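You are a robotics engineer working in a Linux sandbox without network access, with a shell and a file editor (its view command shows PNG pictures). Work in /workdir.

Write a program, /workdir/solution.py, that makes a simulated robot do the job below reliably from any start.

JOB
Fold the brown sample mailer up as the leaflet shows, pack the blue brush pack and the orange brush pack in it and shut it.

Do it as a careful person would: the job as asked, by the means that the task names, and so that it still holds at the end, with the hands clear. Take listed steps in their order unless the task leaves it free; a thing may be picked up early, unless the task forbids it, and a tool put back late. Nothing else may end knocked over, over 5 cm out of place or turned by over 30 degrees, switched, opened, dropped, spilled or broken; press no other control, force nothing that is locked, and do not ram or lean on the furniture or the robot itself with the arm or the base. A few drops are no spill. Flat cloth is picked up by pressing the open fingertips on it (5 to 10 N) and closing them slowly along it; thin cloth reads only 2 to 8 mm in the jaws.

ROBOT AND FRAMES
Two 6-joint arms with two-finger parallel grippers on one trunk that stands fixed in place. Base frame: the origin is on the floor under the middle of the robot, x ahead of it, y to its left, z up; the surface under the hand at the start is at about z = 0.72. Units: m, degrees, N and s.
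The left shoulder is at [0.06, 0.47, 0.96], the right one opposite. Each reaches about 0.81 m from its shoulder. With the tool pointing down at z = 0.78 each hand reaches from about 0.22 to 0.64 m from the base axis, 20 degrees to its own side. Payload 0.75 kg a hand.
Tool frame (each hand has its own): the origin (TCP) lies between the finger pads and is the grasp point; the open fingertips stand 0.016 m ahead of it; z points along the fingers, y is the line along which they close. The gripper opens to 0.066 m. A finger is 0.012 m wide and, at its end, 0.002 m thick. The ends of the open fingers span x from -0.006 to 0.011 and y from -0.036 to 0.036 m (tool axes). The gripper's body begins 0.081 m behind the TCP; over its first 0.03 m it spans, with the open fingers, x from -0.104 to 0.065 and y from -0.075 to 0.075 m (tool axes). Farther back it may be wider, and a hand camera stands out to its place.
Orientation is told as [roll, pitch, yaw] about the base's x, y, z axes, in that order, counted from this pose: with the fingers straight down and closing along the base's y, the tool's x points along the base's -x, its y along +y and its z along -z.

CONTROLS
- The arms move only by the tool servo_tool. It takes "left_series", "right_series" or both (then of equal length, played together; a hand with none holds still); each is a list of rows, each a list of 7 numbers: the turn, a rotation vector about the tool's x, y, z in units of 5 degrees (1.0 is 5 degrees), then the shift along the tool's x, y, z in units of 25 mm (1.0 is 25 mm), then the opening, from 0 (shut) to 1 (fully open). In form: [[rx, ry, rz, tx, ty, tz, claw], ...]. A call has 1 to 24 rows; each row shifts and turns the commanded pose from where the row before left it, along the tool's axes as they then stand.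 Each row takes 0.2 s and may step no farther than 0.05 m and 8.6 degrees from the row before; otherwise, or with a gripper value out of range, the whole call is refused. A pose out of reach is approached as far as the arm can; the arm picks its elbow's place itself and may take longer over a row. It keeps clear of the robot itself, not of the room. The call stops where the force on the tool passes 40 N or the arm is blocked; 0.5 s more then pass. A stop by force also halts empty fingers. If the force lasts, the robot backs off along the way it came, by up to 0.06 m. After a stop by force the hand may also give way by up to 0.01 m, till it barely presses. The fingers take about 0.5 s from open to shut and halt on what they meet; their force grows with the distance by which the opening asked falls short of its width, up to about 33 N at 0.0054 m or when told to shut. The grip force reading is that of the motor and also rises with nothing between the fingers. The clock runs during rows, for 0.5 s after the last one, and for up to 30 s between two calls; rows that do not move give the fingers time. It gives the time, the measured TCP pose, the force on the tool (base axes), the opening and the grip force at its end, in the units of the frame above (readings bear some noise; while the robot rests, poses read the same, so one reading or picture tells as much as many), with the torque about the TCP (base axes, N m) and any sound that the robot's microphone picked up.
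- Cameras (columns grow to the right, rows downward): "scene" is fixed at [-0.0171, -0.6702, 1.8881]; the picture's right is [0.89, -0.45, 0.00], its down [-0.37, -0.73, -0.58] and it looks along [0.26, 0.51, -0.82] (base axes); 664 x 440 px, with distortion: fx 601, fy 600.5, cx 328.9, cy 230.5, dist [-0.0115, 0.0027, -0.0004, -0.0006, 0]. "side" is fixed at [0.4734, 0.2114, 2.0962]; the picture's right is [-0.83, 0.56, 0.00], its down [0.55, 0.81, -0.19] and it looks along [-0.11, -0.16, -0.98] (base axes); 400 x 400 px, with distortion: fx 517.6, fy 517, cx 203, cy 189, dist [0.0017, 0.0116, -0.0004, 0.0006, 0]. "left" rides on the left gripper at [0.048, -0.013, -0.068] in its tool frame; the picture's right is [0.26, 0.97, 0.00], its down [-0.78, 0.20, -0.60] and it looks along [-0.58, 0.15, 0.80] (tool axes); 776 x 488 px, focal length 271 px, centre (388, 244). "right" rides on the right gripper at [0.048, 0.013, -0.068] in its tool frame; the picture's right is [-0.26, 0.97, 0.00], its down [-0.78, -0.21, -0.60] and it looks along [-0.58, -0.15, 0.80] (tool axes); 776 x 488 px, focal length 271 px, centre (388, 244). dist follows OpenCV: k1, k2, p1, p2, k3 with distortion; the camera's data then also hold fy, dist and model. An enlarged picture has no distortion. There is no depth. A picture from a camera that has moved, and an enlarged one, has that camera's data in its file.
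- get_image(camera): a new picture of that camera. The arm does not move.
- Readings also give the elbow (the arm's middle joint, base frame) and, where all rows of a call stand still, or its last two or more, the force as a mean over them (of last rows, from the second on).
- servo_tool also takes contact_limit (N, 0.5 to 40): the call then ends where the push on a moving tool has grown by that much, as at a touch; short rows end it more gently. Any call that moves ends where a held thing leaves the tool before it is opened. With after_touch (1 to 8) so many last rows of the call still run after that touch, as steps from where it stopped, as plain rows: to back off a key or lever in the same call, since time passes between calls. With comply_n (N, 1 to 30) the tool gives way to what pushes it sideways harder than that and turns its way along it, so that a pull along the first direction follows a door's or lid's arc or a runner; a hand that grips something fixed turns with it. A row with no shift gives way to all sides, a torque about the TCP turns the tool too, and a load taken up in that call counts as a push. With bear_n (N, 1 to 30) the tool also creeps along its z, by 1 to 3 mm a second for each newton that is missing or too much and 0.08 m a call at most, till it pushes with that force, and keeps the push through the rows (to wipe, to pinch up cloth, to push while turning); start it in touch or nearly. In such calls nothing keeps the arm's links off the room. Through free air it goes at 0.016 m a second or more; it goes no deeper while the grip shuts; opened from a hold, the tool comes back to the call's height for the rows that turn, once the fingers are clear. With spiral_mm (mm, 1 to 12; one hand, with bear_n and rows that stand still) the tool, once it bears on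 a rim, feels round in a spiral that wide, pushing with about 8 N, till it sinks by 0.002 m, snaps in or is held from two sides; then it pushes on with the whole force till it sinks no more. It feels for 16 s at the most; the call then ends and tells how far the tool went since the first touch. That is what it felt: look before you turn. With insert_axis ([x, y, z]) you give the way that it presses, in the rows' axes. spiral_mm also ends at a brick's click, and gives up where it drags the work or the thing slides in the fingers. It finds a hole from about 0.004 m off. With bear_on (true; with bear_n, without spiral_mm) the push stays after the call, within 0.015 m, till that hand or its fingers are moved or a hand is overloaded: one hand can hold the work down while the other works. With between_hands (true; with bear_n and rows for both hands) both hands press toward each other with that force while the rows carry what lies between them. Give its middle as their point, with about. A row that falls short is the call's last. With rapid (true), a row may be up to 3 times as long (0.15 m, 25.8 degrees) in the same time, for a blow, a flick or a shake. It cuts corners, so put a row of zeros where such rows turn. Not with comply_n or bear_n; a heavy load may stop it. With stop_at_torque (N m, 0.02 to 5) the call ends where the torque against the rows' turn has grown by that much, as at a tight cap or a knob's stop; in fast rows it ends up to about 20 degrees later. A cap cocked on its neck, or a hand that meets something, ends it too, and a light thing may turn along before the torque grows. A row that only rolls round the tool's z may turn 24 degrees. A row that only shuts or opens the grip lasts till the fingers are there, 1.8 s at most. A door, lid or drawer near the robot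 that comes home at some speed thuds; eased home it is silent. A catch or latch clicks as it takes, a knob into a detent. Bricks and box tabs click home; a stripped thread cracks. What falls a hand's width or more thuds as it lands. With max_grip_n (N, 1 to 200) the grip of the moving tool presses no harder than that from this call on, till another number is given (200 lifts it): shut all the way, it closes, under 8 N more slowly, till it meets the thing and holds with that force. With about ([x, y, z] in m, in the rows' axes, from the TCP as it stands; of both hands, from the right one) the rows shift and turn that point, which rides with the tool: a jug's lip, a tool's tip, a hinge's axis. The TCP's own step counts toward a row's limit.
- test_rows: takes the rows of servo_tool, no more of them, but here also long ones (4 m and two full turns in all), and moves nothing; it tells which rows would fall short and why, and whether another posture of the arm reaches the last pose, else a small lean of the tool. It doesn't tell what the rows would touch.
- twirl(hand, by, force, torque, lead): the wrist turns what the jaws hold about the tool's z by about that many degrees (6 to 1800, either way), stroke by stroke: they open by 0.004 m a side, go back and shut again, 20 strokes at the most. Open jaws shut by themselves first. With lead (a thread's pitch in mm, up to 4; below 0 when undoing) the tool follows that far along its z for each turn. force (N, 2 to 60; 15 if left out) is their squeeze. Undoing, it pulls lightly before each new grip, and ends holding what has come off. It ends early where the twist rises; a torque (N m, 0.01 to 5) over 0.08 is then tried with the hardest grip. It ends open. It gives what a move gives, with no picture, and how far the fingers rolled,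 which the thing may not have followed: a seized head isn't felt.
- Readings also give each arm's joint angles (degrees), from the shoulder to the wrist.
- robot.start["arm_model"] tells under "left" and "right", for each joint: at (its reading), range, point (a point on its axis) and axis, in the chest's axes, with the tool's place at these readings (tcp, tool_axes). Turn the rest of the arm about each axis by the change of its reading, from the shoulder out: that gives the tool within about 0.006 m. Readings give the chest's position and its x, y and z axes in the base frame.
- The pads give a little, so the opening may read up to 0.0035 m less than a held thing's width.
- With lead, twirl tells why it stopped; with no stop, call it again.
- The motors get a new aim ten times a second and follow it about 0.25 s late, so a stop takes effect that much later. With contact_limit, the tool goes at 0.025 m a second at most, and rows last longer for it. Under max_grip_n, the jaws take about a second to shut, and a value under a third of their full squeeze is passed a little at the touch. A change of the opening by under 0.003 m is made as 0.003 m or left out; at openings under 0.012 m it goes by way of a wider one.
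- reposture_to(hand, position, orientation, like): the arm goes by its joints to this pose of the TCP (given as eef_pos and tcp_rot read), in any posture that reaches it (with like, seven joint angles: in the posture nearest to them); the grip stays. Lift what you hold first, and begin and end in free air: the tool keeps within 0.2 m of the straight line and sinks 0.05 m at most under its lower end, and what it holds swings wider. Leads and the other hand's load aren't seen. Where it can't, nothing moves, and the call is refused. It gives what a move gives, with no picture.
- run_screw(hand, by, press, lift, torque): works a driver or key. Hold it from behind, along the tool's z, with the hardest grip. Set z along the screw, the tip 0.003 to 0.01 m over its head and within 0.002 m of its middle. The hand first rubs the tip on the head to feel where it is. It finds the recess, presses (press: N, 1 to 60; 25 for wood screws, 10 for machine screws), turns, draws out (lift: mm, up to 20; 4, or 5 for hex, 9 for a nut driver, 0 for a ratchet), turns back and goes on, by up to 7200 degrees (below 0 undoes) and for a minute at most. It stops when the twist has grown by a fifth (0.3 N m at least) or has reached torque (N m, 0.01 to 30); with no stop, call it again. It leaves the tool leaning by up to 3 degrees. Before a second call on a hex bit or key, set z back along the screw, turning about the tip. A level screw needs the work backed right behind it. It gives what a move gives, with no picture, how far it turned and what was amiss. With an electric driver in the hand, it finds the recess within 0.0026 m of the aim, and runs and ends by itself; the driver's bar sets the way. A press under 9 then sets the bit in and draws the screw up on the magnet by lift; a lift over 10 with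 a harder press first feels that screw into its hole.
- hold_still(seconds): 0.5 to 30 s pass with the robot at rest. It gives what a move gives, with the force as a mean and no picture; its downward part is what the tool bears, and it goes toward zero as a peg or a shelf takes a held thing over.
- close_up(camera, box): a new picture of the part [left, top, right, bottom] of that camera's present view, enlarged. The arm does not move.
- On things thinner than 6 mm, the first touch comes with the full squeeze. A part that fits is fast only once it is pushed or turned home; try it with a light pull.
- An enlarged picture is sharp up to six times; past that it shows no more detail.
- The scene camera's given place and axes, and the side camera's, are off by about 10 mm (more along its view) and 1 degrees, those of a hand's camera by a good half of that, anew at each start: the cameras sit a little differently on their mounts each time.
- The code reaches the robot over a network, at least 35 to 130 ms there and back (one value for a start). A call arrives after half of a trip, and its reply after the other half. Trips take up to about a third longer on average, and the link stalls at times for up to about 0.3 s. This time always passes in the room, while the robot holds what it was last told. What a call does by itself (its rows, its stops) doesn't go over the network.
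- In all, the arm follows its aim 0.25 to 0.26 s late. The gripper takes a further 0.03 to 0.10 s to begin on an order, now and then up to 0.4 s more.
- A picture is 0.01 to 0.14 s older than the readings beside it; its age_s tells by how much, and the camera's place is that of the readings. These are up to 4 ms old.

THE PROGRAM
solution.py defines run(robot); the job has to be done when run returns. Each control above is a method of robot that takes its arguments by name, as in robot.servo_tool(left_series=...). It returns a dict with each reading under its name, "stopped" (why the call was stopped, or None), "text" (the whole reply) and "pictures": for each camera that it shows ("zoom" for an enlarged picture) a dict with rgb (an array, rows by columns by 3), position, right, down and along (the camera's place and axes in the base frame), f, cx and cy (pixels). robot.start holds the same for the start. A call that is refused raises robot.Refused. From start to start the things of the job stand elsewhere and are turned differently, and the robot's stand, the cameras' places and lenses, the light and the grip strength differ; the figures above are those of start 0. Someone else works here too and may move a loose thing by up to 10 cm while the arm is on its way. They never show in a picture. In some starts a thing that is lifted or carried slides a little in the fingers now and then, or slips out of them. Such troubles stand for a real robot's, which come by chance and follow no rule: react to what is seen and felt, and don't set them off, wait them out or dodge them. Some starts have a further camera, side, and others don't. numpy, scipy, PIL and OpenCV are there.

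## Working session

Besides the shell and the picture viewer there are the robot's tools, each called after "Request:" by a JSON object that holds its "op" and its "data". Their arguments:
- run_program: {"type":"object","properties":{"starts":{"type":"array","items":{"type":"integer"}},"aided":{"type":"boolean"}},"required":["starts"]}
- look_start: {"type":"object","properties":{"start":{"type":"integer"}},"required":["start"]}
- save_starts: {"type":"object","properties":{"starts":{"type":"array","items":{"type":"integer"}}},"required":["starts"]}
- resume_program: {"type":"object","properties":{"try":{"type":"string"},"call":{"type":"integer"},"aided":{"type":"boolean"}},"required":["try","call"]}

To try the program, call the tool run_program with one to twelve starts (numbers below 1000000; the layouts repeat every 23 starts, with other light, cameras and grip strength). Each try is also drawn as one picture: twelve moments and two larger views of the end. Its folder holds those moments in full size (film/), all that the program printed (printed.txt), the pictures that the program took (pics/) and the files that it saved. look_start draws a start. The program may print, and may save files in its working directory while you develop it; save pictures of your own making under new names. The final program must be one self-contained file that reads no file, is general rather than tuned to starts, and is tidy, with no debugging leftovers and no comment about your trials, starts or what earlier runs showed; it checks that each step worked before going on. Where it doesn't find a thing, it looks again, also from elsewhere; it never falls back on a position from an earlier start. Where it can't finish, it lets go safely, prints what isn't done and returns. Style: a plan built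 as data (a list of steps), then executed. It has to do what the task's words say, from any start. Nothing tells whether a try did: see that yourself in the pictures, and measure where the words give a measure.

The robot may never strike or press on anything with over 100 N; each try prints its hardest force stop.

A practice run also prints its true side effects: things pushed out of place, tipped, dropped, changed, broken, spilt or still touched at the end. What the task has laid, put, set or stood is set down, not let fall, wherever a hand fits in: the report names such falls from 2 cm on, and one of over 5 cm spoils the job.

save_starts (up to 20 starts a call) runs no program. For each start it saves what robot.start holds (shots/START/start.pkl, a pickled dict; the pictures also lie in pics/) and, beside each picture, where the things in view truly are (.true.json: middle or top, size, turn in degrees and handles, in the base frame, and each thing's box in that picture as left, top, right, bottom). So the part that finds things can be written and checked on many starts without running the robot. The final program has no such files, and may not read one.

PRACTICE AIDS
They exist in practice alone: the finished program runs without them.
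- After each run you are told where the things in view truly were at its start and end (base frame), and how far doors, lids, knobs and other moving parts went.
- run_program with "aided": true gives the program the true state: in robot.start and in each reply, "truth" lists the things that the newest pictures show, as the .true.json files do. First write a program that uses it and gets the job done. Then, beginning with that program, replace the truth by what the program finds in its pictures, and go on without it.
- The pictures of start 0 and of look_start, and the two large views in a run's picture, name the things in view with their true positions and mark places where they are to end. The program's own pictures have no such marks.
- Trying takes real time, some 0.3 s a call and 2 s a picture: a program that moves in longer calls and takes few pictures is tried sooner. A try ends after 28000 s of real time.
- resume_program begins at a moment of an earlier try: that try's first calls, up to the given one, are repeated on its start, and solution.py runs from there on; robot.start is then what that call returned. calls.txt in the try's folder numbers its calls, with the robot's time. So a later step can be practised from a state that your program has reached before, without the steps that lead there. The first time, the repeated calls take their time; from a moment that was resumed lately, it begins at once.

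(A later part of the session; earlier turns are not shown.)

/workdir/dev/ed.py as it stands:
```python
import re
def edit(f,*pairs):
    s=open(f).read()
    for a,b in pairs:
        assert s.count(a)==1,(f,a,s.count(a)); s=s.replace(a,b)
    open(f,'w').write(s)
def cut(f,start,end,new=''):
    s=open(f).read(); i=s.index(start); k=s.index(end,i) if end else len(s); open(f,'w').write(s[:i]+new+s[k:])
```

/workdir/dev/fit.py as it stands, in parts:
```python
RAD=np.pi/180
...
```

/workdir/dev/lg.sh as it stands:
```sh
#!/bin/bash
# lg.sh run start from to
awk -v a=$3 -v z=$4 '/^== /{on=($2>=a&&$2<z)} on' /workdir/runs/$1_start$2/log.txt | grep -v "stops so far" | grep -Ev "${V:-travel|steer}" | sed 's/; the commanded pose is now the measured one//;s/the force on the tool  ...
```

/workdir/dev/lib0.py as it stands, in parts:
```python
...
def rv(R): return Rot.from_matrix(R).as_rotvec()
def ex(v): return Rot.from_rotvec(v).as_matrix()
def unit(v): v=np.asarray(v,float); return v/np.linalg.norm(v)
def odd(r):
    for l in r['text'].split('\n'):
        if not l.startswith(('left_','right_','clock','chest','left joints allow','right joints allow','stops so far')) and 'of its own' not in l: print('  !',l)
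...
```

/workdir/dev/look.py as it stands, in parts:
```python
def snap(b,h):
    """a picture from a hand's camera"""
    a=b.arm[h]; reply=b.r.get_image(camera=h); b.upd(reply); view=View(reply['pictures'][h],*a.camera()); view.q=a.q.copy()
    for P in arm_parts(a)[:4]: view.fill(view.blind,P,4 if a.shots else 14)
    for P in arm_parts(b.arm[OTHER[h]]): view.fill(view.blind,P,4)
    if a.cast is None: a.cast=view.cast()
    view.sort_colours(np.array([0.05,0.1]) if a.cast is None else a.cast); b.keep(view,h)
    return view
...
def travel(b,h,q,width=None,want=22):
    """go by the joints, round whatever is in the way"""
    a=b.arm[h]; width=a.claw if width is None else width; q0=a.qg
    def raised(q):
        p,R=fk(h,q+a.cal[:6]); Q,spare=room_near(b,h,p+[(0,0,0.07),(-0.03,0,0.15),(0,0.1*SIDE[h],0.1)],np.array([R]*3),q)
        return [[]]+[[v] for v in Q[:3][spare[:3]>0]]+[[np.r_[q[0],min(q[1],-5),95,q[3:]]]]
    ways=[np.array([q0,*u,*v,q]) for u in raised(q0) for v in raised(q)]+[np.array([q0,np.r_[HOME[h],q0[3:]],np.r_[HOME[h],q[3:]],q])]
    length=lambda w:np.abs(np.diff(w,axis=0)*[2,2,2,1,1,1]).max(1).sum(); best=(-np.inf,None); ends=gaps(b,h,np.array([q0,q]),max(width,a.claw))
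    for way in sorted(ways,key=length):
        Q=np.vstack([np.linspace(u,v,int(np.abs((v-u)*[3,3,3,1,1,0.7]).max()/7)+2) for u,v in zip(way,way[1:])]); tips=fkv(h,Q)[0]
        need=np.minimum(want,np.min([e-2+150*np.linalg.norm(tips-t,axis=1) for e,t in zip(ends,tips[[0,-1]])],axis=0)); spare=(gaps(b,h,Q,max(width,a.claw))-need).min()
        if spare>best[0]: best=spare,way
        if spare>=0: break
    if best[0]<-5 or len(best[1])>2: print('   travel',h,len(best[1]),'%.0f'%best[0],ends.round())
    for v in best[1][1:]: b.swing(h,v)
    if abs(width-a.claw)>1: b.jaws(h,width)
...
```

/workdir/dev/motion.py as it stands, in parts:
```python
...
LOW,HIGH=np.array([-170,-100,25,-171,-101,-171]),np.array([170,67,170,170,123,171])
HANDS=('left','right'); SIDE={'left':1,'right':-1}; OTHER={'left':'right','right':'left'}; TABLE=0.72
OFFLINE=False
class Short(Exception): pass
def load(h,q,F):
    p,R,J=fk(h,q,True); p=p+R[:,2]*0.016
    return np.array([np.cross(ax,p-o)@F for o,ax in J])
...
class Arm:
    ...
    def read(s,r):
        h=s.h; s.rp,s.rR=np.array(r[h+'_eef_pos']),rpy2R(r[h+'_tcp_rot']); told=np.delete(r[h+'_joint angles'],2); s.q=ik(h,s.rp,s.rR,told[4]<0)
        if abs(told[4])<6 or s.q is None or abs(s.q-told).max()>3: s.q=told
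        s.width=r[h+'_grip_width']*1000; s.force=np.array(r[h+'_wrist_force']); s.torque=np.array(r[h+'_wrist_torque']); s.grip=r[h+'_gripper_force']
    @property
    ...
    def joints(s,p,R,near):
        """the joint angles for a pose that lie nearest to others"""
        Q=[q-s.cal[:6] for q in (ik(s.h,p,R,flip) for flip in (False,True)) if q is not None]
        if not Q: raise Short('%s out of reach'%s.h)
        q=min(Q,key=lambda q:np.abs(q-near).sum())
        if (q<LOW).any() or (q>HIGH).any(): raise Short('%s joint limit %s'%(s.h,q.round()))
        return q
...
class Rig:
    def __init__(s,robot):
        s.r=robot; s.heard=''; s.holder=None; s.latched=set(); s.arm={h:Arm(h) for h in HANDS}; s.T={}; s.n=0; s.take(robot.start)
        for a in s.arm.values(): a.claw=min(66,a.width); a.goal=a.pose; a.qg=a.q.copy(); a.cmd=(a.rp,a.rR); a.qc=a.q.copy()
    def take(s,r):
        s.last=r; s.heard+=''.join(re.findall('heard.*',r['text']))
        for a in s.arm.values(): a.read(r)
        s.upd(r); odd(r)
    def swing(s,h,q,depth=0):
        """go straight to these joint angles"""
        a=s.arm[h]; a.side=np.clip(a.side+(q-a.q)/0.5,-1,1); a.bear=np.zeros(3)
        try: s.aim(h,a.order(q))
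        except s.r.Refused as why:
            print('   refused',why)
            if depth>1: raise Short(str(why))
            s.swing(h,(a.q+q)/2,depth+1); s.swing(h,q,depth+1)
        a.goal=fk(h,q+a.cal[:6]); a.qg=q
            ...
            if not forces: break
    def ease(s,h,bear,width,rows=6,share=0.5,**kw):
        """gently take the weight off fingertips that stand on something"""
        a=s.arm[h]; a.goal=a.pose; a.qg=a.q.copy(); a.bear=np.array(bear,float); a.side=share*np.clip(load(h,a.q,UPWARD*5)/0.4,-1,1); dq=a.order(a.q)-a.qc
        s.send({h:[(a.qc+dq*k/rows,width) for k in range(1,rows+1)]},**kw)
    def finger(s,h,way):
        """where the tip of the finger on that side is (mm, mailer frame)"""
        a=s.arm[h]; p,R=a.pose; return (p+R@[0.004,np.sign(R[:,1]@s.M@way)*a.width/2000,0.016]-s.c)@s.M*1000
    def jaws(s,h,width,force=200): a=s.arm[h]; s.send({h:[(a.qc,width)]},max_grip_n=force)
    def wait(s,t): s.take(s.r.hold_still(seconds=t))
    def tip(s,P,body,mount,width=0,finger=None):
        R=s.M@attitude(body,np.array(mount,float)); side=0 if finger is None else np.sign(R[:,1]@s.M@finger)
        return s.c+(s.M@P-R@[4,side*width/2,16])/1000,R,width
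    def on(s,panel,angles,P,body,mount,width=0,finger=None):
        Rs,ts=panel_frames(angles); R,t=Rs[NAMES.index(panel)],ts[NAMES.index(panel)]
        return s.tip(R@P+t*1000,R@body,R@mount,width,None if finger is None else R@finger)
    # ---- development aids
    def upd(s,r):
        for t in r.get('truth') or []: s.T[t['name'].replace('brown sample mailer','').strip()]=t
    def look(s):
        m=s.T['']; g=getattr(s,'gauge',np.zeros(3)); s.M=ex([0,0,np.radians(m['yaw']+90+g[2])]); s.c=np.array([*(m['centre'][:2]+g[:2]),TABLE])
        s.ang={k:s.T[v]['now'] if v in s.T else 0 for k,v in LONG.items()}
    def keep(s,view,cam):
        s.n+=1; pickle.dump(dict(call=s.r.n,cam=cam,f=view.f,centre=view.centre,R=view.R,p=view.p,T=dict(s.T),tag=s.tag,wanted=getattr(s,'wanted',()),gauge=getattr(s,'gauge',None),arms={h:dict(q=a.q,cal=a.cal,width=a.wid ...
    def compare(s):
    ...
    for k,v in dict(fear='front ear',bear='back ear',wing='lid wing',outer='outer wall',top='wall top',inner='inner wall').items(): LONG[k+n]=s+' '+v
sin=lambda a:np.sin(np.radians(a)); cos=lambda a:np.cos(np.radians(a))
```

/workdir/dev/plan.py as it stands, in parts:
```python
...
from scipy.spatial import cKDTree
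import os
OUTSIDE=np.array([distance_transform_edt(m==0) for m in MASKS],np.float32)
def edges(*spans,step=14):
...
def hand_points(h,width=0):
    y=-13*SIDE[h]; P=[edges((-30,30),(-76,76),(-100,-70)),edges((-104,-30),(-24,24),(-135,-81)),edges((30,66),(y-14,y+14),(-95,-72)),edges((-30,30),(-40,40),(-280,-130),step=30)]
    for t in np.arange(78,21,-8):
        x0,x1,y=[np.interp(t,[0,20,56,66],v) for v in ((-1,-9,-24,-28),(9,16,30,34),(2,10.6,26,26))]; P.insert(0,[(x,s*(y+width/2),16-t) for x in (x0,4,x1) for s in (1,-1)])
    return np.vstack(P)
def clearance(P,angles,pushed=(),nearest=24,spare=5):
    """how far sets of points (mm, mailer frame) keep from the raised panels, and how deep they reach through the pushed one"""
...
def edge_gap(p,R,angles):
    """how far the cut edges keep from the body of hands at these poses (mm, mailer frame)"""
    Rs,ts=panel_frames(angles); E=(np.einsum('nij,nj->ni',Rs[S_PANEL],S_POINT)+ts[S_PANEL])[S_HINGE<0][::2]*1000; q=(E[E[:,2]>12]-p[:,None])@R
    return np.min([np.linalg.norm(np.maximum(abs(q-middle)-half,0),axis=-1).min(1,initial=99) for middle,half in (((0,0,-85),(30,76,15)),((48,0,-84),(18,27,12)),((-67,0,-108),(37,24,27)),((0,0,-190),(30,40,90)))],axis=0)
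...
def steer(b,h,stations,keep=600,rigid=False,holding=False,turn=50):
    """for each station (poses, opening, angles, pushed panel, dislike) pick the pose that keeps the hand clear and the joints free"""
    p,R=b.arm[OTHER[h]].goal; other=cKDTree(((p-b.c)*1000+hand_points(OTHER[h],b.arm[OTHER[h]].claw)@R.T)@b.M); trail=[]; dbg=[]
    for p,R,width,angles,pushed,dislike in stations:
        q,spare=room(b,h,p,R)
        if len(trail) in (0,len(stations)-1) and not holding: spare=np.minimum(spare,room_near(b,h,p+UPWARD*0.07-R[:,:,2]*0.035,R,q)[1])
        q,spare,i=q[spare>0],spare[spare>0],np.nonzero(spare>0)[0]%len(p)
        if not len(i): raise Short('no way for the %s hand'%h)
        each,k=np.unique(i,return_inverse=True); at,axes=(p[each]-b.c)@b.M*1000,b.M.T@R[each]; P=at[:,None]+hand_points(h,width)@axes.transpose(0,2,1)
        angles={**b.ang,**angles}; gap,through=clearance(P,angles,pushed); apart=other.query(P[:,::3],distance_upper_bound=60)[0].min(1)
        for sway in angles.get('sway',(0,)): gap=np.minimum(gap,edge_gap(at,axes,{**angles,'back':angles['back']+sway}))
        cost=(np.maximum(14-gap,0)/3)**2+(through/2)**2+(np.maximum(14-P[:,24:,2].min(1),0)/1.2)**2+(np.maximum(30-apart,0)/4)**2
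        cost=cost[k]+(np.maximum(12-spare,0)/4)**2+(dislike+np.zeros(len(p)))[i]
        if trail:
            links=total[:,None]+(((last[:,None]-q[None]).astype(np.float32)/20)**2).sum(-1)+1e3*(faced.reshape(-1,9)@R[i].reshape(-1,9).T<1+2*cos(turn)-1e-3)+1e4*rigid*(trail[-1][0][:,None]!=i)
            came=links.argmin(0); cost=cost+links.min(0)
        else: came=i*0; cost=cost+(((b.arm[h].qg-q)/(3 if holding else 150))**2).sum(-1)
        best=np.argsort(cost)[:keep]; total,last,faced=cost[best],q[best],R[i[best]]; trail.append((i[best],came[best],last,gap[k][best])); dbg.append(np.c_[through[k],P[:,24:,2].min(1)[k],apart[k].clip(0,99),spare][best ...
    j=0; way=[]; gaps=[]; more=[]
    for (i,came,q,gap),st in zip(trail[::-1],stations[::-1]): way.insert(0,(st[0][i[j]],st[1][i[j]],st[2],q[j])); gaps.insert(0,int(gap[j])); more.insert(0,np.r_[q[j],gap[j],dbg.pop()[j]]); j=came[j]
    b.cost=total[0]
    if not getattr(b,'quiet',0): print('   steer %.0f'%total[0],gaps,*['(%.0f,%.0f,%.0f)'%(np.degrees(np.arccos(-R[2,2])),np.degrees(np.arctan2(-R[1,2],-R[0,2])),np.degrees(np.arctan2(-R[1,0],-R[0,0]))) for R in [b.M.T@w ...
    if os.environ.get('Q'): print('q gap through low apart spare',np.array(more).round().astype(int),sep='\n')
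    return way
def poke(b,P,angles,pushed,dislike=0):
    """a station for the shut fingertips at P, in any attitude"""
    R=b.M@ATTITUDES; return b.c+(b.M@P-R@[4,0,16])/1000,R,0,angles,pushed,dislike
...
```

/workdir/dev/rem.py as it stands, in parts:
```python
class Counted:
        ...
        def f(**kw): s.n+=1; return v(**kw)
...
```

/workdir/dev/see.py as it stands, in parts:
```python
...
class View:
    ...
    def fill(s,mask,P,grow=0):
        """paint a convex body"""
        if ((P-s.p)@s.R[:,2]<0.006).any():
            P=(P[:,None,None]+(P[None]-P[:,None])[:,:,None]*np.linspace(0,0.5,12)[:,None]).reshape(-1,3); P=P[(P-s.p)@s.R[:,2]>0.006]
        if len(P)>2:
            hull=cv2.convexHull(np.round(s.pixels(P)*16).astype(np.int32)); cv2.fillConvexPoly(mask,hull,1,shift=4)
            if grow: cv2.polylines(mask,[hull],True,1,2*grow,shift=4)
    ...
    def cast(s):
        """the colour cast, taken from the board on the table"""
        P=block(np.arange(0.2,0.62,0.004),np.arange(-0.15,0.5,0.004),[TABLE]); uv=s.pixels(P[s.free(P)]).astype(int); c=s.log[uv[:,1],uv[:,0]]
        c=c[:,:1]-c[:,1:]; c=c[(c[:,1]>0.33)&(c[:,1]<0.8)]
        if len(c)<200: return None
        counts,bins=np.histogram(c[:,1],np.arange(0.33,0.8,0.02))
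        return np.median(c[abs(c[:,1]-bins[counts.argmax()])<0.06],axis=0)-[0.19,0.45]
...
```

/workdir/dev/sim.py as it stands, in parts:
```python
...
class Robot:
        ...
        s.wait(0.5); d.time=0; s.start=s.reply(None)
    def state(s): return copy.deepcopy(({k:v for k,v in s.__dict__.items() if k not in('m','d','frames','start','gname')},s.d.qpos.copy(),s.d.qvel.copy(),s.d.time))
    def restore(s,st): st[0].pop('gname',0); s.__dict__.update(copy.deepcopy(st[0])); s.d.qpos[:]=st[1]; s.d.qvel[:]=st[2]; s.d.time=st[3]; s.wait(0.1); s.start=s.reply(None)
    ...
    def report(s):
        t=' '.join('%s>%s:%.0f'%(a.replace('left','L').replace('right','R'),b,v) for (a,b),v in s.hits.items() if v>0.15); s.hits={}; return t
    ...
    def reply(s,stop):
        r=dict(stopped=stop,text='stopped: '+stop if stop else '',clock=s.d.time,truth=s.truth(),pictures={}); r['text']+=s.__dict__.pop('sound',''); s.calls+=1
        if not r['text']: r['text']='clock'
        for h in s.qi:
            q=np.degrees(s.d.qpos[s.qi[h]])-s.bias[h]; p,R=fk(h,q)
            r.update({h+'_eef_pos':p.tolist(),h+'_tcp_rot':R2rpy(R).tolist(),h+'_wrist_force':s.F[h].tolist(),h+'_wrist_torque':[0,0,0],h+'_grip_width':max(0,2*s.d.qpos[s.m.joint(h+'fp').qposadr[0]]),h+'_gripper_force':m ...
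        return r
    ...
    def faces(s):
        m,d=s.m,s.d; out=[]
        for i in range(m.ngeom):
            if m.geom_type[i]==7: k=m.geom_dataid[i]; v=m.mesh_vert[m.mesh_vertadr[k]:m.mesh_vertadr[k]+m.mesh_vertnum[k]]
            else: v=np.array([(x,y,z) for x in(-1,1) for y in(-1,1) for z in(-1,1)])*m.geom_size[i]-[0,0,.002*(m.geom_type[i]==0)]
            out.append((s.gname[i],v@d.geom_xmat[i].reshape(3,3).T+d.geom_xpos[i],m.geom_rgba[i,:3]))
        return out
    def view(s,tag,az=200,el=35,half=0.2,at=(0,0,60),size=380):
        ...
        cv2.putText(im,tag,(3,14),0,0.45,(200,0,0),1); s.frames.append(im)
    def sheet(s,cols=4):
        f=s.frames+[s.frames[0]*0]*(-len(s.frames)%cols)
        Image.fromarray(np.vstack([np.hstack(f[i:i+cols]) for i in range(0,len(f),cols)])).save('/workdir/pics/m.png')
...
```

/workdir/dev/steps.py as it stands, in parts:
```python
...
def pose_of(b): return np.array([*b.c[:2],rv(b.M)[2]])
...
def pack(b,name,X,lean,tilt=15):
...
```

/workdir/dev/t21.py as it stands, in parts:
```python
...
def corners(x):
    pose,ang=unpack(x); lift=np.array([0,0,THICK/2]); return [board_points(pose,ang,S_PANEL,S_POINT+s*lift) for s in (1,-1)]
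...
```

```bash
cd /workdir/dev && W=140 ./lg.sh 056 25 14 22 | grep -v "^   look\|  ! " | head -120; for s in 23 25 27 29 31 34 40 45; do echo "--- $s: $(grep '^==' ../runs/056_start$s/log.txt | tail -1) $(tail -3 ../runs/056_start$s/log.txt | head -1 | cut -c1-120)"; done
```

```text
== 14 roll the right wall in 700.3 351 real 1713
before r[   5 -241   47] F[-2 -1  2] w32  |m [0 0] -0 t2 
    roll r[ 16 -75  59] F[ 0 -6  3] w47 front=87.6 back=88.5 fearR=93.4 bearR=92.4 outerR=90.4 topR=75.1 innerR=11.7 g0 
    roll r[ 15 -81  25] F[-1 -5  4] w27 front=87.6 back=88.5 fearR=92.3 bearR=92.1 outerR=90.4 topR=98.9 innerR=59.5 g2 
    roll r[ 15 -89  27] F[ 2  2 -2] w9 front=87.8 back=88.5 fearR=89.9 bearR=89.9 outerR=90.3 topR=68.8 innerR=111.2 g15 
    wrung 0 r[ 14 -93  28] F[-3 -7  4] w15 front=87.9 back=88.5 fearR=90.0 bearR=90.0 outerR=90.4 topR=81.5 innerR=98.8 g23 
    eased r[ 11 -95  23] F[-3 -6  1] w21 front=88.7 back=88.5 fearR=89.4 bearR=89.4 outerR=89.6 topR=81.4 innerR=97.8 g0 
side done r[ -7 -86 119] F[ 0 -1 -2] w32 fearR=89 bearR=89 topR=82 innerR=98 |m [1 0] -0 t1 
== 15 make room for packing 742.8 374 real 1834
carried to [0.345 0.15  2.   ] l[-50  52  50] F[ 1 -2 -2] w2 back=89 |m [ 4 -4] 0 t2 
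== 16 pack the blue brush pack 745.1 375 real 1840
pack gripped r[  35 -204   11] F[-1 -4  1] w37 lid=0 |m [ 4 20] 6 t0 
pack down r[ 22 -39  46] F[-4 -6  2] w37  |m [12 20] 3 t0 
pack in r[  6 -38 135] F[ 1  1 -2] w45  |m [ 8 19] 1 t0 
   pack at [32.  5. 12.] 88 0
== 17 pack the orange brush pack 782.7 395 real 1911
pack gripped r[   5 -306   11] F[-2 -2  1] w37  |m [0 0] -0 t0 
pack down r[-12 -36  48] F[-3 -5  4] w37  |m [0 0] -0 t0 
pack in r[-29 -40 130] F[ 0  1 -2] w45 lid=-1 |m [-2 -1] -0 t0 
   pack at [-18.   3.  20.] 87 28
== 18 fold the tuck flap 817.4 415 real 1974
front gripped l[-53  54  53] F[-1  1  0] w2  |m [0 0] -0 t0 
flap gripped r[ 56 -59 192] F[-2 -3  1] w2 lid=-2 |m [0 1] -0 t1 
flap folded r[ 20 -57 154] F[-3 -1  2] w2 lid=5 tuck=108 |m [1 2] 1 t1 
flap done r[  18 -119  207] F[ 3  2 -2] w30 lid=2 tuck=62 |m [0 1] 1 t1 
== 19 fold the right wing 875.0 445 real 2126
wing in r[ 50 -60 122] F[-4 -6  1] w66 lid=0 wingR=131 |m [0 1] -0 t1 
wing over r[ 47 -45 122] F[-4 -5  1] w20 lid=-1 wingR=156 |m [1 2] 1 t0 
wing done r[  43 -149  163] F[ 2  1 -3] w66 wingR=73 |m [0 2] -0 t0 
   not yet: fold the right wing
wing in r[ 54 -60 123] F[-5 -4  2] w66 wingR=133 |m [0 0] -0 t0 
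wing over r[ 49 -45 124] F[-4 -5  1] w18 wingR=160 |m [0 1] 1 t0 
wing done r[  47 -150  164] F[ 3  2 -3] w66 wingR=95 |m [0 1] -0 t0 
== 20 fold the left wing 917.4 464 real 2259
front gripped r[-52  23  56] F[-3 -4  2] w2 tuck=61 |m [1 9] 1 t0 
wing in l[ 51  60 121] F[-1  1  2] w66 back=91 lid=0 tuck=65 wingL=132 |m [ 0 -1] -0 t1 
wing over l[ 48  43 123] F[ 1  1 -3] w20 back=89 lid=-2 wingL=157 |m [ 0 -2] -0 t0 
wing done l[ 45 148 164] F[ 3  0 -2] w66 wingL=90 |m [ 0 -2] -0 t0 
== 21 shut the lid 964.2 491 real 2376
vee l[ 43  46 158] F[ 3 -1 -1] w56 back=90 lid=2 tuck=62 wingR=87 |m [ 3 -5] 2 t0 
shut6 l[  3  44 136] F[3 1 2] w44 back=91 lid=22 tuck=106 |m [ 0 -6] 2 t0 
shut8 l[-14  43 110] F[-2  0  6] w37 lid=42 tuck=127 |m [-3 -7] 2 t0 
shut10 l[-24  42  87] F[ 1 -1  0] w38 lid=61 tuck=126 wingR=88 |m [ 0 -6] 2 t0 
shut12 l[-44  45  78] F[-1  0  4] w66 lid=77 tuck=100 |m [-1 -4] 3 t0 
shut14 l[-48  44  68] F[-1  0  7] w66 lid=92 tuck=88 |m [-1 -4] 3 t0 
pressed l[-49  45  68] F[-1  0 10] w66  |m [-1 -4] 3 t0 
shut l[-49  45 128] F[ 2  1 -3] w66  |m [-1 -4] 3 t0 
later l[-164  -27  157] F[1 3 0] w66  |m [0 0] -0 t0 
end 1005.5 512 real 2457
--- 23: == 20 fold the left wing 924.2 458 real 2183 AssertionError gave up []
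--- 25: == 21 shut the lid 964.2 491 real 2376   ! stops so far: 1, the hardest at 41 N
--- 27: == 21 shut the lid 938.3 449 real 2134 shut l[-51  45 128] F[ 2  0 -2] w66  |m [-10  -2] -3 t0 
--- 29: == 11 roll the left wall in 534.6 249 real 1271 AssertionError gave up []
--- 31: == 21 shut the lid 1012.4 518 real 2306 AssertionError gave up []
--- 34: == 20 fold the left wing 872.6 443 real 2131 AssertionError gave up []
--- 40: == 0 find the mailer 0.0 0 real 0 AssertionError gave up []
--- 45: == 20 fold the left wing 949.1 488 real 2334 AssertionError gave up []
```

```bash
cd /workdir/dev && W=130 ./lg.sh 056 31 19 22 | grep -v "^   look" | head -70; echo; W=130 ./lg.sh 056 27 16 22 | grep -v "^   look" | head -50
```

```text
== 19 fold the right wing 882.1 453 real 1949
wing in r[ 49 -59 120] F[-2 -4  2] w66 wingR=130 |m [1 1] -0 t1 
wing over r[ 47 -46 121] F[-3 -5  2] w20 wingR=156 |m [1 1] 1 t0 
wing done r[  42 -149  161] F[ 2  1 -2] w66 lid=-1 wingR=79 |m [0 1] -0 t0 
   not yet: fold the right wing
wing in r[ 52 -59 122] F[-3 -2  2] w66 wingR=127 |m [0 0] -0 t0 
wing over r[ 49 -46 122] F[-2 -6  1] w18 topL=81 innerL=98 wingR=159 |m [1 1] 1 t0 
wing done r[  46 -149  163] F[ 3  1 -2] w66 wingR=94 |m [0 0] 1 t0 
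== 20 fold the left wing 923.3 471 real 2077
front gripped r[-52  22  54] F[-2 -6  3] w3 tuck=138 |m [ 1 10] 4 t0 
wing in l[ 59  66 123] F[ 0 11  3] w66 front=88 lid=0 wingL=98 |m [ 5 -9] -4 t0 
wing over l[ 60  54 124] F[ 4 12 -1] w18 front=87 lid=-3 tuck=137 |m [  8 -18] -11 t0 
wing done l[ 47 150 158] F[ 2  1 -2] w66 front=88 back=88 wingL=56 |m [ -3 -10] -4 t0 
   not yet: fold the left wing
wing in l[ 66  70 122] F[-1 14  4] w66 back=87 lid=-5 tuck=133 wingL=97 |m [ 6 -6] -4 t0 
wing over l[ 65  56 125] F[ 5 12 -4] w17 back=85 lid=-8 |m [  9 -15] -11 t0 
wing done l[ 52 150 158] F[ 3  0 -2] w66 front=89 back=89 lid=-1 tuck=82 wingL=56 |m [ -2 -35] 1 t0 
   not yet: fold the left wing
wing in l[ 52  59 121] F[-3  2  2] w66 wingL=124 |m [0 0] -1 t0 
wing over l[ 48  45 123] F[ 2  1 -1] w15 lid=0 wingL=162 topL=80 innerL=99 |m [ 0 -1] -2 t1 
wing done l[ 46 148 163] F[ 2  0 -2] w66 lid=-1 wingL=93 |m [ 0 -1] -1 t1 
== 21 shut the lid 1012.4 518 real 2306
  ! heard: thud, thud
vee l[ 38  45 152] F[1 0 1] w50 tuck=58 wingR=93 |m [ 151 -312] -40 t91 
shut6 l[  2  45 130] F[ 3 -1 -2] w44  |m [ 151 -312] -40 t91 
shut8 l[-14  44 108] F[2 0 2] w38  |m [ 151 -312] -40 t91 
shut10 l[-24  44  84] F[ 2  0 -3] w38  |m [ 151 -312] -40 t91 
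shut12 l[-47  46  76] F[-2  2  2] w66  |m [ 151 -312] -40 t91 
shut14 l[-49  46  65] F[-2  1  2] w66  |m [ 151 -312] -40 t91 
pressed l[-53  50  55] F[-1 -1  1] w66  |m [ 151 -312] -40 t91 
shut l[-53  49 114] F[ 2 -1 -3] w66  |m [ 151 -312] -40 t91 
later l[-86 119 182] F[ 0 -1 -2] w66  |m [0 0] -0 t91 
   not yet: shut the lid
stopped l[-86 119 182] F[ 0 -1 -2] w66 r[-54 -60 368] F[2 0 0] w30  |m [0 0] -0 t91 
stopped l[-86 119 184] F[-2  0 -2] w66 r[ -78 -116  337] F[0 0 1] w54  |m [0 0] -0 t91 
AssertionError gave up []
fail l[-86 119 184] F[-1  0 -2] w66 r[-103 -186  334] F[1 2 1] w66  |m [0 0] -0 t91 
end 1096.4 564 real 2427

== 16 pack the blue brush pack 724.8 336 real 1650
pack gripped r[ 162 -405   12] F[-2 -2  4] w37  |m [0 0] 1 t0 
pack down r[ 24 -38  45] F[-2 -5  1] w37  |m [10  4] -4 t0 
pack in r[  7 -38 136] F[ 1  3 -2] w45  |m [10  4] -4 t0 
   pack at [32.  2. 12.] 81 0
== 17 pack the orange brush pack 767.3 359 real 1722
pack gripped r[ 252 -346   12] F[-1 -1  2] w37  |m [0 0] 1 t0 
pack down r[-12 -40  43] F[ 0 -1  1] w37  |m [0 0] 1 t0 
pack in r[-29 -39 133] F[ 0  0 -2] w45  |m [-2  0] 1 t0 
   pack at [-15.   4.  22.] 87 36
== 18 fold the tuck flap 802.5 378 real 1781
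front gripped l[-52  52  51] F[-2  2  2] w2  |m [0 0] 0 t0 
flap gripped r[ 55 -60 190] F[-2 -4  2] w2 lid=-2 tuck=1 |m [-1  1] 2 t0 
flap folded r[ 21 -60 153] F[-1 -2  1] w2 lid=5 tuck=110 |m [0 2] 2 t0 
flap done r[  17 -119  205] F[ 1  3 -2] w30 lid=1 tuck=63 |m [-1  2] 2 t0 
== 19 fold the right wing 863.6 410 real 1936
wing in r[ 50 -59 120] F[-2 -3  2] w66 wingR=130 |m [1 0] 1 t1 
wing over r[ 46 -44 120] F[-2 -4  2] w19 lid=-0 wingR=157 |m [1 1] 2 t0 
wing done r[  43 -150  161] F[ 2  2 -3] w66 lid=-1 wingR=90 |m [0 0] 1 t0 
== 20 fold the left wing 888.8 421 real 2010
front gripped r[-51  22  54] F[ 0 -2  3] w2  |m [3 3] 1 t0 
wing in l[ 51  59 121] F[-3  2  2] w66 back=90 tuck=66 wingL=132 |m [ 0 -1] 1 t1 
wing over l[ 47  45 122] F[3 2 0] w20 back=89 wingL=157 |m [ 0 -1] 1 t0 
wing done l[ 45 149 163] F[ 2  1 -2] w66 wingL=90 |m [-1 -2] 1 t0 
== 21 shut the lid 938.3 449 real 2134
vee l[ 43  45 156] F[ 5 -1 -2] w55 back=90 lid=2 tuck=67 wingR=89 |m [ 2 -4] 2 t0 
shut6 l[  3  44 135] F[ 4 -1  1] w44 back=91 lid=21 tuck=110 |m [-3 -4] 3 t0 
shut8 l[-12  44 110] F[ 1 -2  6] w36 lid=42 tuck=130 |m [-9 -2] -5 t0 
shut10 l[-23  43  87] F[1 0 0] w36 lid=61 |m [-8 -3] -5 t0 
shut12 l[-44  45  78] F[-1  0  4] w66 lid=76 tuck=101 |m [-10  -2] -3 t0 
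shut14 l[-49  45  69] F[-3  0  7] w66 lid=91 tuck=88 |m [-10  -2] -3 t0 
pressed l[-49  45  69] F[1 0 8] w66  |m [-10  -2] -3 t0 
shut l[-51  45 128] F[ 2  0 -2] w66  |m [-10  -2] -3 t0 
later l[-12 -10 102] F[-2  2  1] w66  |m [0 0] 1 t0 
end 979.6 468 real 2212
```

```bash
cd /workdir/dev && mkdir -p bak2 && cp *.py bak2/ && cat > e_a.py <<'EOF'
from ed import *
# ---- motion: dev aids go to aids.py
cut('motion.py',"    # ---- development aids","sin=lambda")
edit('motion.py',
("OFFLINE=False\n",""),
("if (q<LOW).any() or (q>HIGH).any(): raise Short('%s joint limit %s'%(s.h,q.round()))","if (q<LOW-[3,3,7,3,3,3]).any() or (q>HIGH+2).any(): raise Short('the %s arm is at a joint limit'%s.h)"),
("raise Short('%s out of reach'%s.h)","raise Short('out of reach for the %s arm'%s.h)"),
("s.r=robot; s.heard=''; s.holder=None; s.latched=set(); s.arm={h:Arm(h) for h in HANDS}; s.T={}; s.n=0; s.take(robot.start)",
 "s.r=robot; s.heard=''; s.holder=None; s.load=None; s.latched=set(); s.packs={}; s.arm={h:Arm(h) for h in HANDS}; s.take(robot.start)"),
("        s.upd(r); odd(r)\n","        s.upd(r)\n"),
("            print('   refused',why)\n","            s.note('   refused %s'%why)\n"),
("s.torque=np.array(r[h+'_wrist_torque']); s.grip=r[h+'_gripper_force']","s.grip=r[h+'_gripper_force']"),
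)
cut('motion.py',"    def ease(","    def finger(")
edit('plan.py',("import os\n",""))
edit('look.py',
("    if a.cast is None: a.cast=view.cast()\n","    if b.load and h=='right': p,R=a.pose; view.fill(view.blind,p+b.load.corners@R.T,10)\n    if a.cast is None: a.cast=view.cast()\n"),
("    if best[0]<-5 or len(best[1])>2: print('   travel',h,len(best[1]),'%.0f'%best[0],ends.round())\n","    b.log(best[0]<-5 or len(best[1])>2,'   travel',h,len(best[1]),'%.0f'%best[0],ends.round())\n"))
cut('plan.py',"    j=0; way=[]; gaps=[]","def poke(","""    j=0; way=[]
    for (i,came,q),st in zip(trail[::-1],stations[::-1]): way.insert(0,(st[0][i[j]],st[1][i[j]],st[2],q[j])); j=came[j]
    b.steered(h,stations,way,total[0])
    return way
""")
edit('plan.py',("trail=[]; dbg=[]","trail=[]"),("trail.append((i[best],came[best],last,gap[k][best])); dbg.append(np.c_[through[k],P[:,24:,2].min(1)[k],apart[k].clip(0,99),spare][best])","trail.append((i[best],came[best],last))"))
EOF
python3 e_a.py && cat > aids.py <<'EOF'
import os
OFFLINE=False
LONG={'front':'front wall','back':'back wall','lid':'lid','tuck':'tuck flap'}
for n,s in (('L','left'),('R','right')):
    for k,v in dict(fear='front ear',bear='back ear',wing='lid wing',outer='outer wall',top='wall top',inner='inner wall').items(): LONG[k+n]=s+' '+v
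class Aids:
    def upd(s,r):
        s.__dict__.setdefault('T',{})
        for t in r.get('truth') or []: s.T[t['name'].replace('brown sample mailer','').strip()]=t
        if 'zoom' not in r['pictures'] and not any(h in r['pictures'] for h in HANDS) or r is s.r.start or r.get('stopped') or 'heard' in r['text']: odd(r)
    def truth(s):
        m=s.T['']; g=s.gauge
        return np.r_[(np.array(m['centre'][:2])+g[:2])*1000,(m['yaw']+90+g[2]+180)%360-180,[s.T[LONG[n]]['now'] if LONG[n] in s.T else 0 for n in HINGES]]
    gauge=np.zeros(3); tag=0; wanted=()
    def keep(s,view,cam):
        if OFFLINE:
            if os.environ.get('P'): Image.fromarray(view.rgb).save('/tmp/p%03d.png'%s.r.calls)
            return
        pickle.dump(dict(call=s.r.n,cam=cam,f=view.f,centre=view.centre,R=view.R,p=view.p,T=dict(s.T),tag=s.tag,wanted=s.wanted,gauge=s.gauge,arms={h:dict(q=a.q,cal=a.cal,width=a.width,cast=a.cast) for h,a in s.arm.items()},pose=pose_of(s),ang=dict(s.ang),seen=getattr(s,'seen',None),latched=set(s.latched),load=s.load and s.load.corners),open('k%03d.pkl'%s.r.n,'wb'))
    def want(s,*w): s.wanted=w
    def compare(s):
        if '' not in s.T: return
        m=s.T['']; s.gauge=np.r_[(s.c-m['centre'])[:2],(np.degrees(rv(s.M)[2])-m['yaw']-90+180)%360-180]; print('   vs truth',(s.gauge*[1000,1000,1]).round(1))
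    def verdict(s,fit,x,wanted):
        head='   look#%d v%d hit %.2f/%d%s'%(getattr(s.r,'n',0),len(fit.views),fit.hits.mean() if len(fit.hits) else 0,len(fit.hits),'' if fit.good else ' BAD')
        moved=x[:3]-fit.prior[:3]; head+=' moved %s'%moved.round().astype(int)*bool((abs(moved)>[4,4,2]).any())
        if '' not in s.T: return print(head,*['%s=%.0f'%(n,v) for n,v,p in zip(HINGES,x[3:],fit.prior[3:]) if n in wanted or abs(v-p)>4])
        t=s.truth(); e=x[:19]-t; e[:2]=e[:2]@ex([0,0,t[2]*RAD])[:2,:2]; off=(abs(e[:3])>[3.5,3.5,1.8]).any() or any(abs(v)>5 for n,v in zip(HINGES,e[3:]) if n[:3] not in('top','inn'))
        print(head,'err',e[:3].round(1),*['%s %.0f%+.0f'%(n,a,v) for n,a,v in zip(HINGES,t[3:],e[3:]) if n in wanted or abs(v)>5],'OFF'*bool(off),s.wanted[0]*(s.wanted==('glance',)) if s.wanted else '')
    def found(s,name,pack,worth=0):
        if pack is None: return print('   %s not found %.2f'%(name[:6],worth))
        out='   %s at %s tilt %.0f %s %.2f'%(name[:6],((pack.centre-s.c)@s.M*1000).round(),np.degrees(np.arccos(min(1,pack.axes[2,2]))),'edge'*bool(pack.half[0]<10),worth)
        if name in s.T: t=s.T[name]; out+=' err %s yaw %.1f true tilt %.0f'%(((pack.centre-t['centre']-s.gauge*[1,1,0])@s.M*1000).round(),(np.degrees(np.arctan2(pack.axes[1,1],pack.axes[0,1]))-t['yaw']-s.gauge[2]+90)%180-90,t['tilt'])
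        print(out)
    def log(s,when,*what):
        if when: print(*what)
    def steered(b,h,stations,way,cost):
        print('   steer %.0f'%cost,*['(%.0f,%.0f,%.0f)'%(np.degrees(np.arccos(-R[2,2])),np.degrees(np.arctan2(-R[1,2],-R[0,2])),np.degrees(np.arctan2(-R[1,0],-R[0,0]))) for R in [b.M.T@w[1] for w in way[::3]]])
        if os.environ.get('Q'):
            for st,(p,R,w,q) in zip(stations,way):
                at,ax=(p-b.c)@b.M*1000,b.M.T@R; P=(at+hand_points(h,w)@ax.T)[None]; A={**b.ang,**st[3]}; g,t=clearance(P,A,st[4]); print('     q',q.round().astype(int),'gap %.0f edge %.0f through %.0f low %.0f'%(g[0],edge_gap(at[None],ax[None],A)[0],t[0],P[0,24:,2].min()))
    def st(s,h):
        a=s.arm[h]; p,R=a.pose; return '%s%s F%s w%.0f'%(h[0],((p+R@np.array([0.004,0,0.016])-s.c)@s.M*1000).round(0).astype(int),(a.force@s.M).round(0).astype(int),a.width)
    def angles(s):
        if '' not in s.T: return ''
        m=s.T['']; A={k:s.T[v]['now'] for k,v in LONG.items() if v in s.T}; old=getattr(s,'told',{}); ch={k:v for k,v in A.items() if abs(v-old.get(k,0))>0.9}; s.told={**old,**ch}
        return ' '.join('%s=%.0f'%kv for kv in ch.items())+' |m %s %.0f t%d'%(((np.array(m['centre'])+s.gauge*[1,1,0]-s.c)@s.M*1000).round().astype(int)[:2],(m['yaw']+90+s.gauge[2]-np.degrees(rv(s.M)[2])+180)%360-180,m['tilt'])
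    def note(s,tag,*hands,**view):
        if not hands and not view: return print(tag)
        print(tag,*[s.st(h) for h in hands],s.angles(),s.r.report() if OFFLINE else '')
        if view and OFFLINE: s.r.view(tag,**view)
    def fine(b,tag,h):
        n=h[0].upper(); print('   ',tag,b.st(h),*['%s=%.1f'%(k,b.T[LONG[k]]['now']) for k in ('front','back','fear'+n,'bear'+n,'outer'+n,'top'+n,'inner'+n) if LONG[k] in b.T],'g%.0f'%b.arm[h].grip,b.r.report() if OFFLINE else '')
    def failed(b,why):
        import traceback
        print('   Short',type(why).__name__,why,[(f.name,f.lineno) for f in traceback.extract_tb(why.__traceback__)][1:])
        if hasattr(b,'c'): b.note('stopped',*HANDS,az=200)
for k,v in vars(Aids).items():
    if not k.startswith('__'): setattr(Rig,k,v)
EOF
cat >> sim.py <<'EOF'
EOF
python3 - <<'EOF'
from ed import *
edit('/workdir/dev/sim.py',("    def sheet(s,cols=4):","""    def get_image(s,camera):
        if getattr(s,'event',None): s.event(s)
        mp,mR={'left':(np.array([0.0475,-0.0126,-0.0687]),ex([-0.5440,-0.4179,1.2643])),'right':(np.array([0.0475,0.0126,-0.0674]),ex([-0.4483,-0.5819,1.7593]))}[camera]
        b=s.d.body(camera); R=b.xmat.reshape(3,3); Rc,pc=R@mR,b.xpos+R@mp; W,H,f=776*2,488*2,271*2; im=np.full((H,W,3),120,np.uint8); zb=np.zeros((H,W),np.float32); cx,cy=388*2+.5,244*2+.5
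        for n,v,col in s.faces():
            if n in [camera+'.'+k for k in ('cam','rail','motor','mount','wrist','fore2')]: continue
            col=np.array((180,142,104) if n.rstrip('LR') in [k.rstrip('LR') for k in NAMES]+['tab'] else {'table':(170,166,160),'leaflet':(220,220,215),'blue':(50,90,200),'orange':(240,120,30),'platform':(110,110,110)}.get(n,(45,45,45)))
            q=(v-pc)@Rc
            if q[:,2].max()<0.01: continue
            for eq in np.unique(ConvexHull(q).equations.round(5),axis=0):
                if eq[3]<=1e-5: continue
                p=q[abs(q@eq[:3]+eq[3])<4e-5]
                if (p[:,2]<0.01).any():
                    a,c=p[p[:,2]>=0.01],p[p[:,2]<0.01]; p=np.array([*a]+[u+(w-u)*(u[2]-0.01)/(u[2]-w[2]) for u in a for w in c])
                if len(p)<3: continue
                uv=p[:,:2]/p[:,2:]*f+[cx,cy]; lo=np.clip(uv.min(0).astype(int),0,[W,H]); hi=np.clip(uv.max(0).astype(int)+2,0,[W,H])
                if (hi<=lo).any(): continue
                mk=np.zeros((hi-lo)[::-1],np.uint8); cv2.fillConvexPoly(mk,cv2.convexHull(np.round((uv-lo)*16).astype(np.int32)),1,shift=4); sl=np.s_[lo[1]:hi[1],lo[0]:hi[0]]
                z=(-(eq[0]*(np.arange(lo[0],hi[0])-cx)/f+eq[2])[None]-(eq[1]*(np.arange(lo[1],hi[1])-cy)/f)[:,None]).astype(np.float32)/eq[3]; z=np.minimum(z,1/p[:,2].min()); ok=(mk>0)&(z>zb[sl])
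                zb[sl][ok]=z[ok]; im[sl][ok]=np.clip(col*(0.75+0.3*(Rc@eq[:3])@unit([-.4,.3,.85])),0,255)
        im=np.clip(cv2.resize(im,(776,488),interpolation=cv2.INTER_AREA)+np.random.default_rng(0).normal(0,1.5,(488,776,3)),0,255).astype(np.uint8)
        r=s.reply(None); r['pictures']={camera:dict(rgb=im,f=271,cx=388,cy=244)}; return r
    def sheet(s,cols=4):"""),
("if k not in('m','d','frames','start','gname')}","if k not in('m','d','frames','start','gname','event')}"))
EOF
grep -n "dbg\|b.wanted\|OFFLINE" see.py look.py fit.py track.py packs.py plan.py motion.py | cut -c1-170
```

```text
see.py:104:    good=abs(fit.fun[:-6])<1.5; view.dbg='%d/%d %.2f'%(good.sum(),len(good),np.median(abs(fit.fun[:-6])))
look.py:31:    weight=fit_camera(view,pose_of(b)); a=b.arm[h]; b.note('   shot %s %s'%(h,getattr(view,'dbg',None)))
track.py:41:def spreads(b,wanted=()):
track.py:47:    prior,spread=state_of(b),spreads(b,wanted); known=np.diag(1/spread**2); seen,used=[],[]; b.wanted=wanted
track.py:65:    b.wanted=('glance',); prior=state_of(b); fit=Fit([snap(b,h)],prior,spreads(b)); x=fit.solve(()); b.verdict(fit,x,())
packs.py:45:    places=[(near,(0.12,0.12)),((0.42,-0.2),(0.2,0.25)),(b.c,(0.05,0.08)),((0.42,0.1),(0.2,0.25))]; seen=[]; b.wanted=(name,)
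packs.py:59:    seen=[]; b.wanted=('tray',)
```

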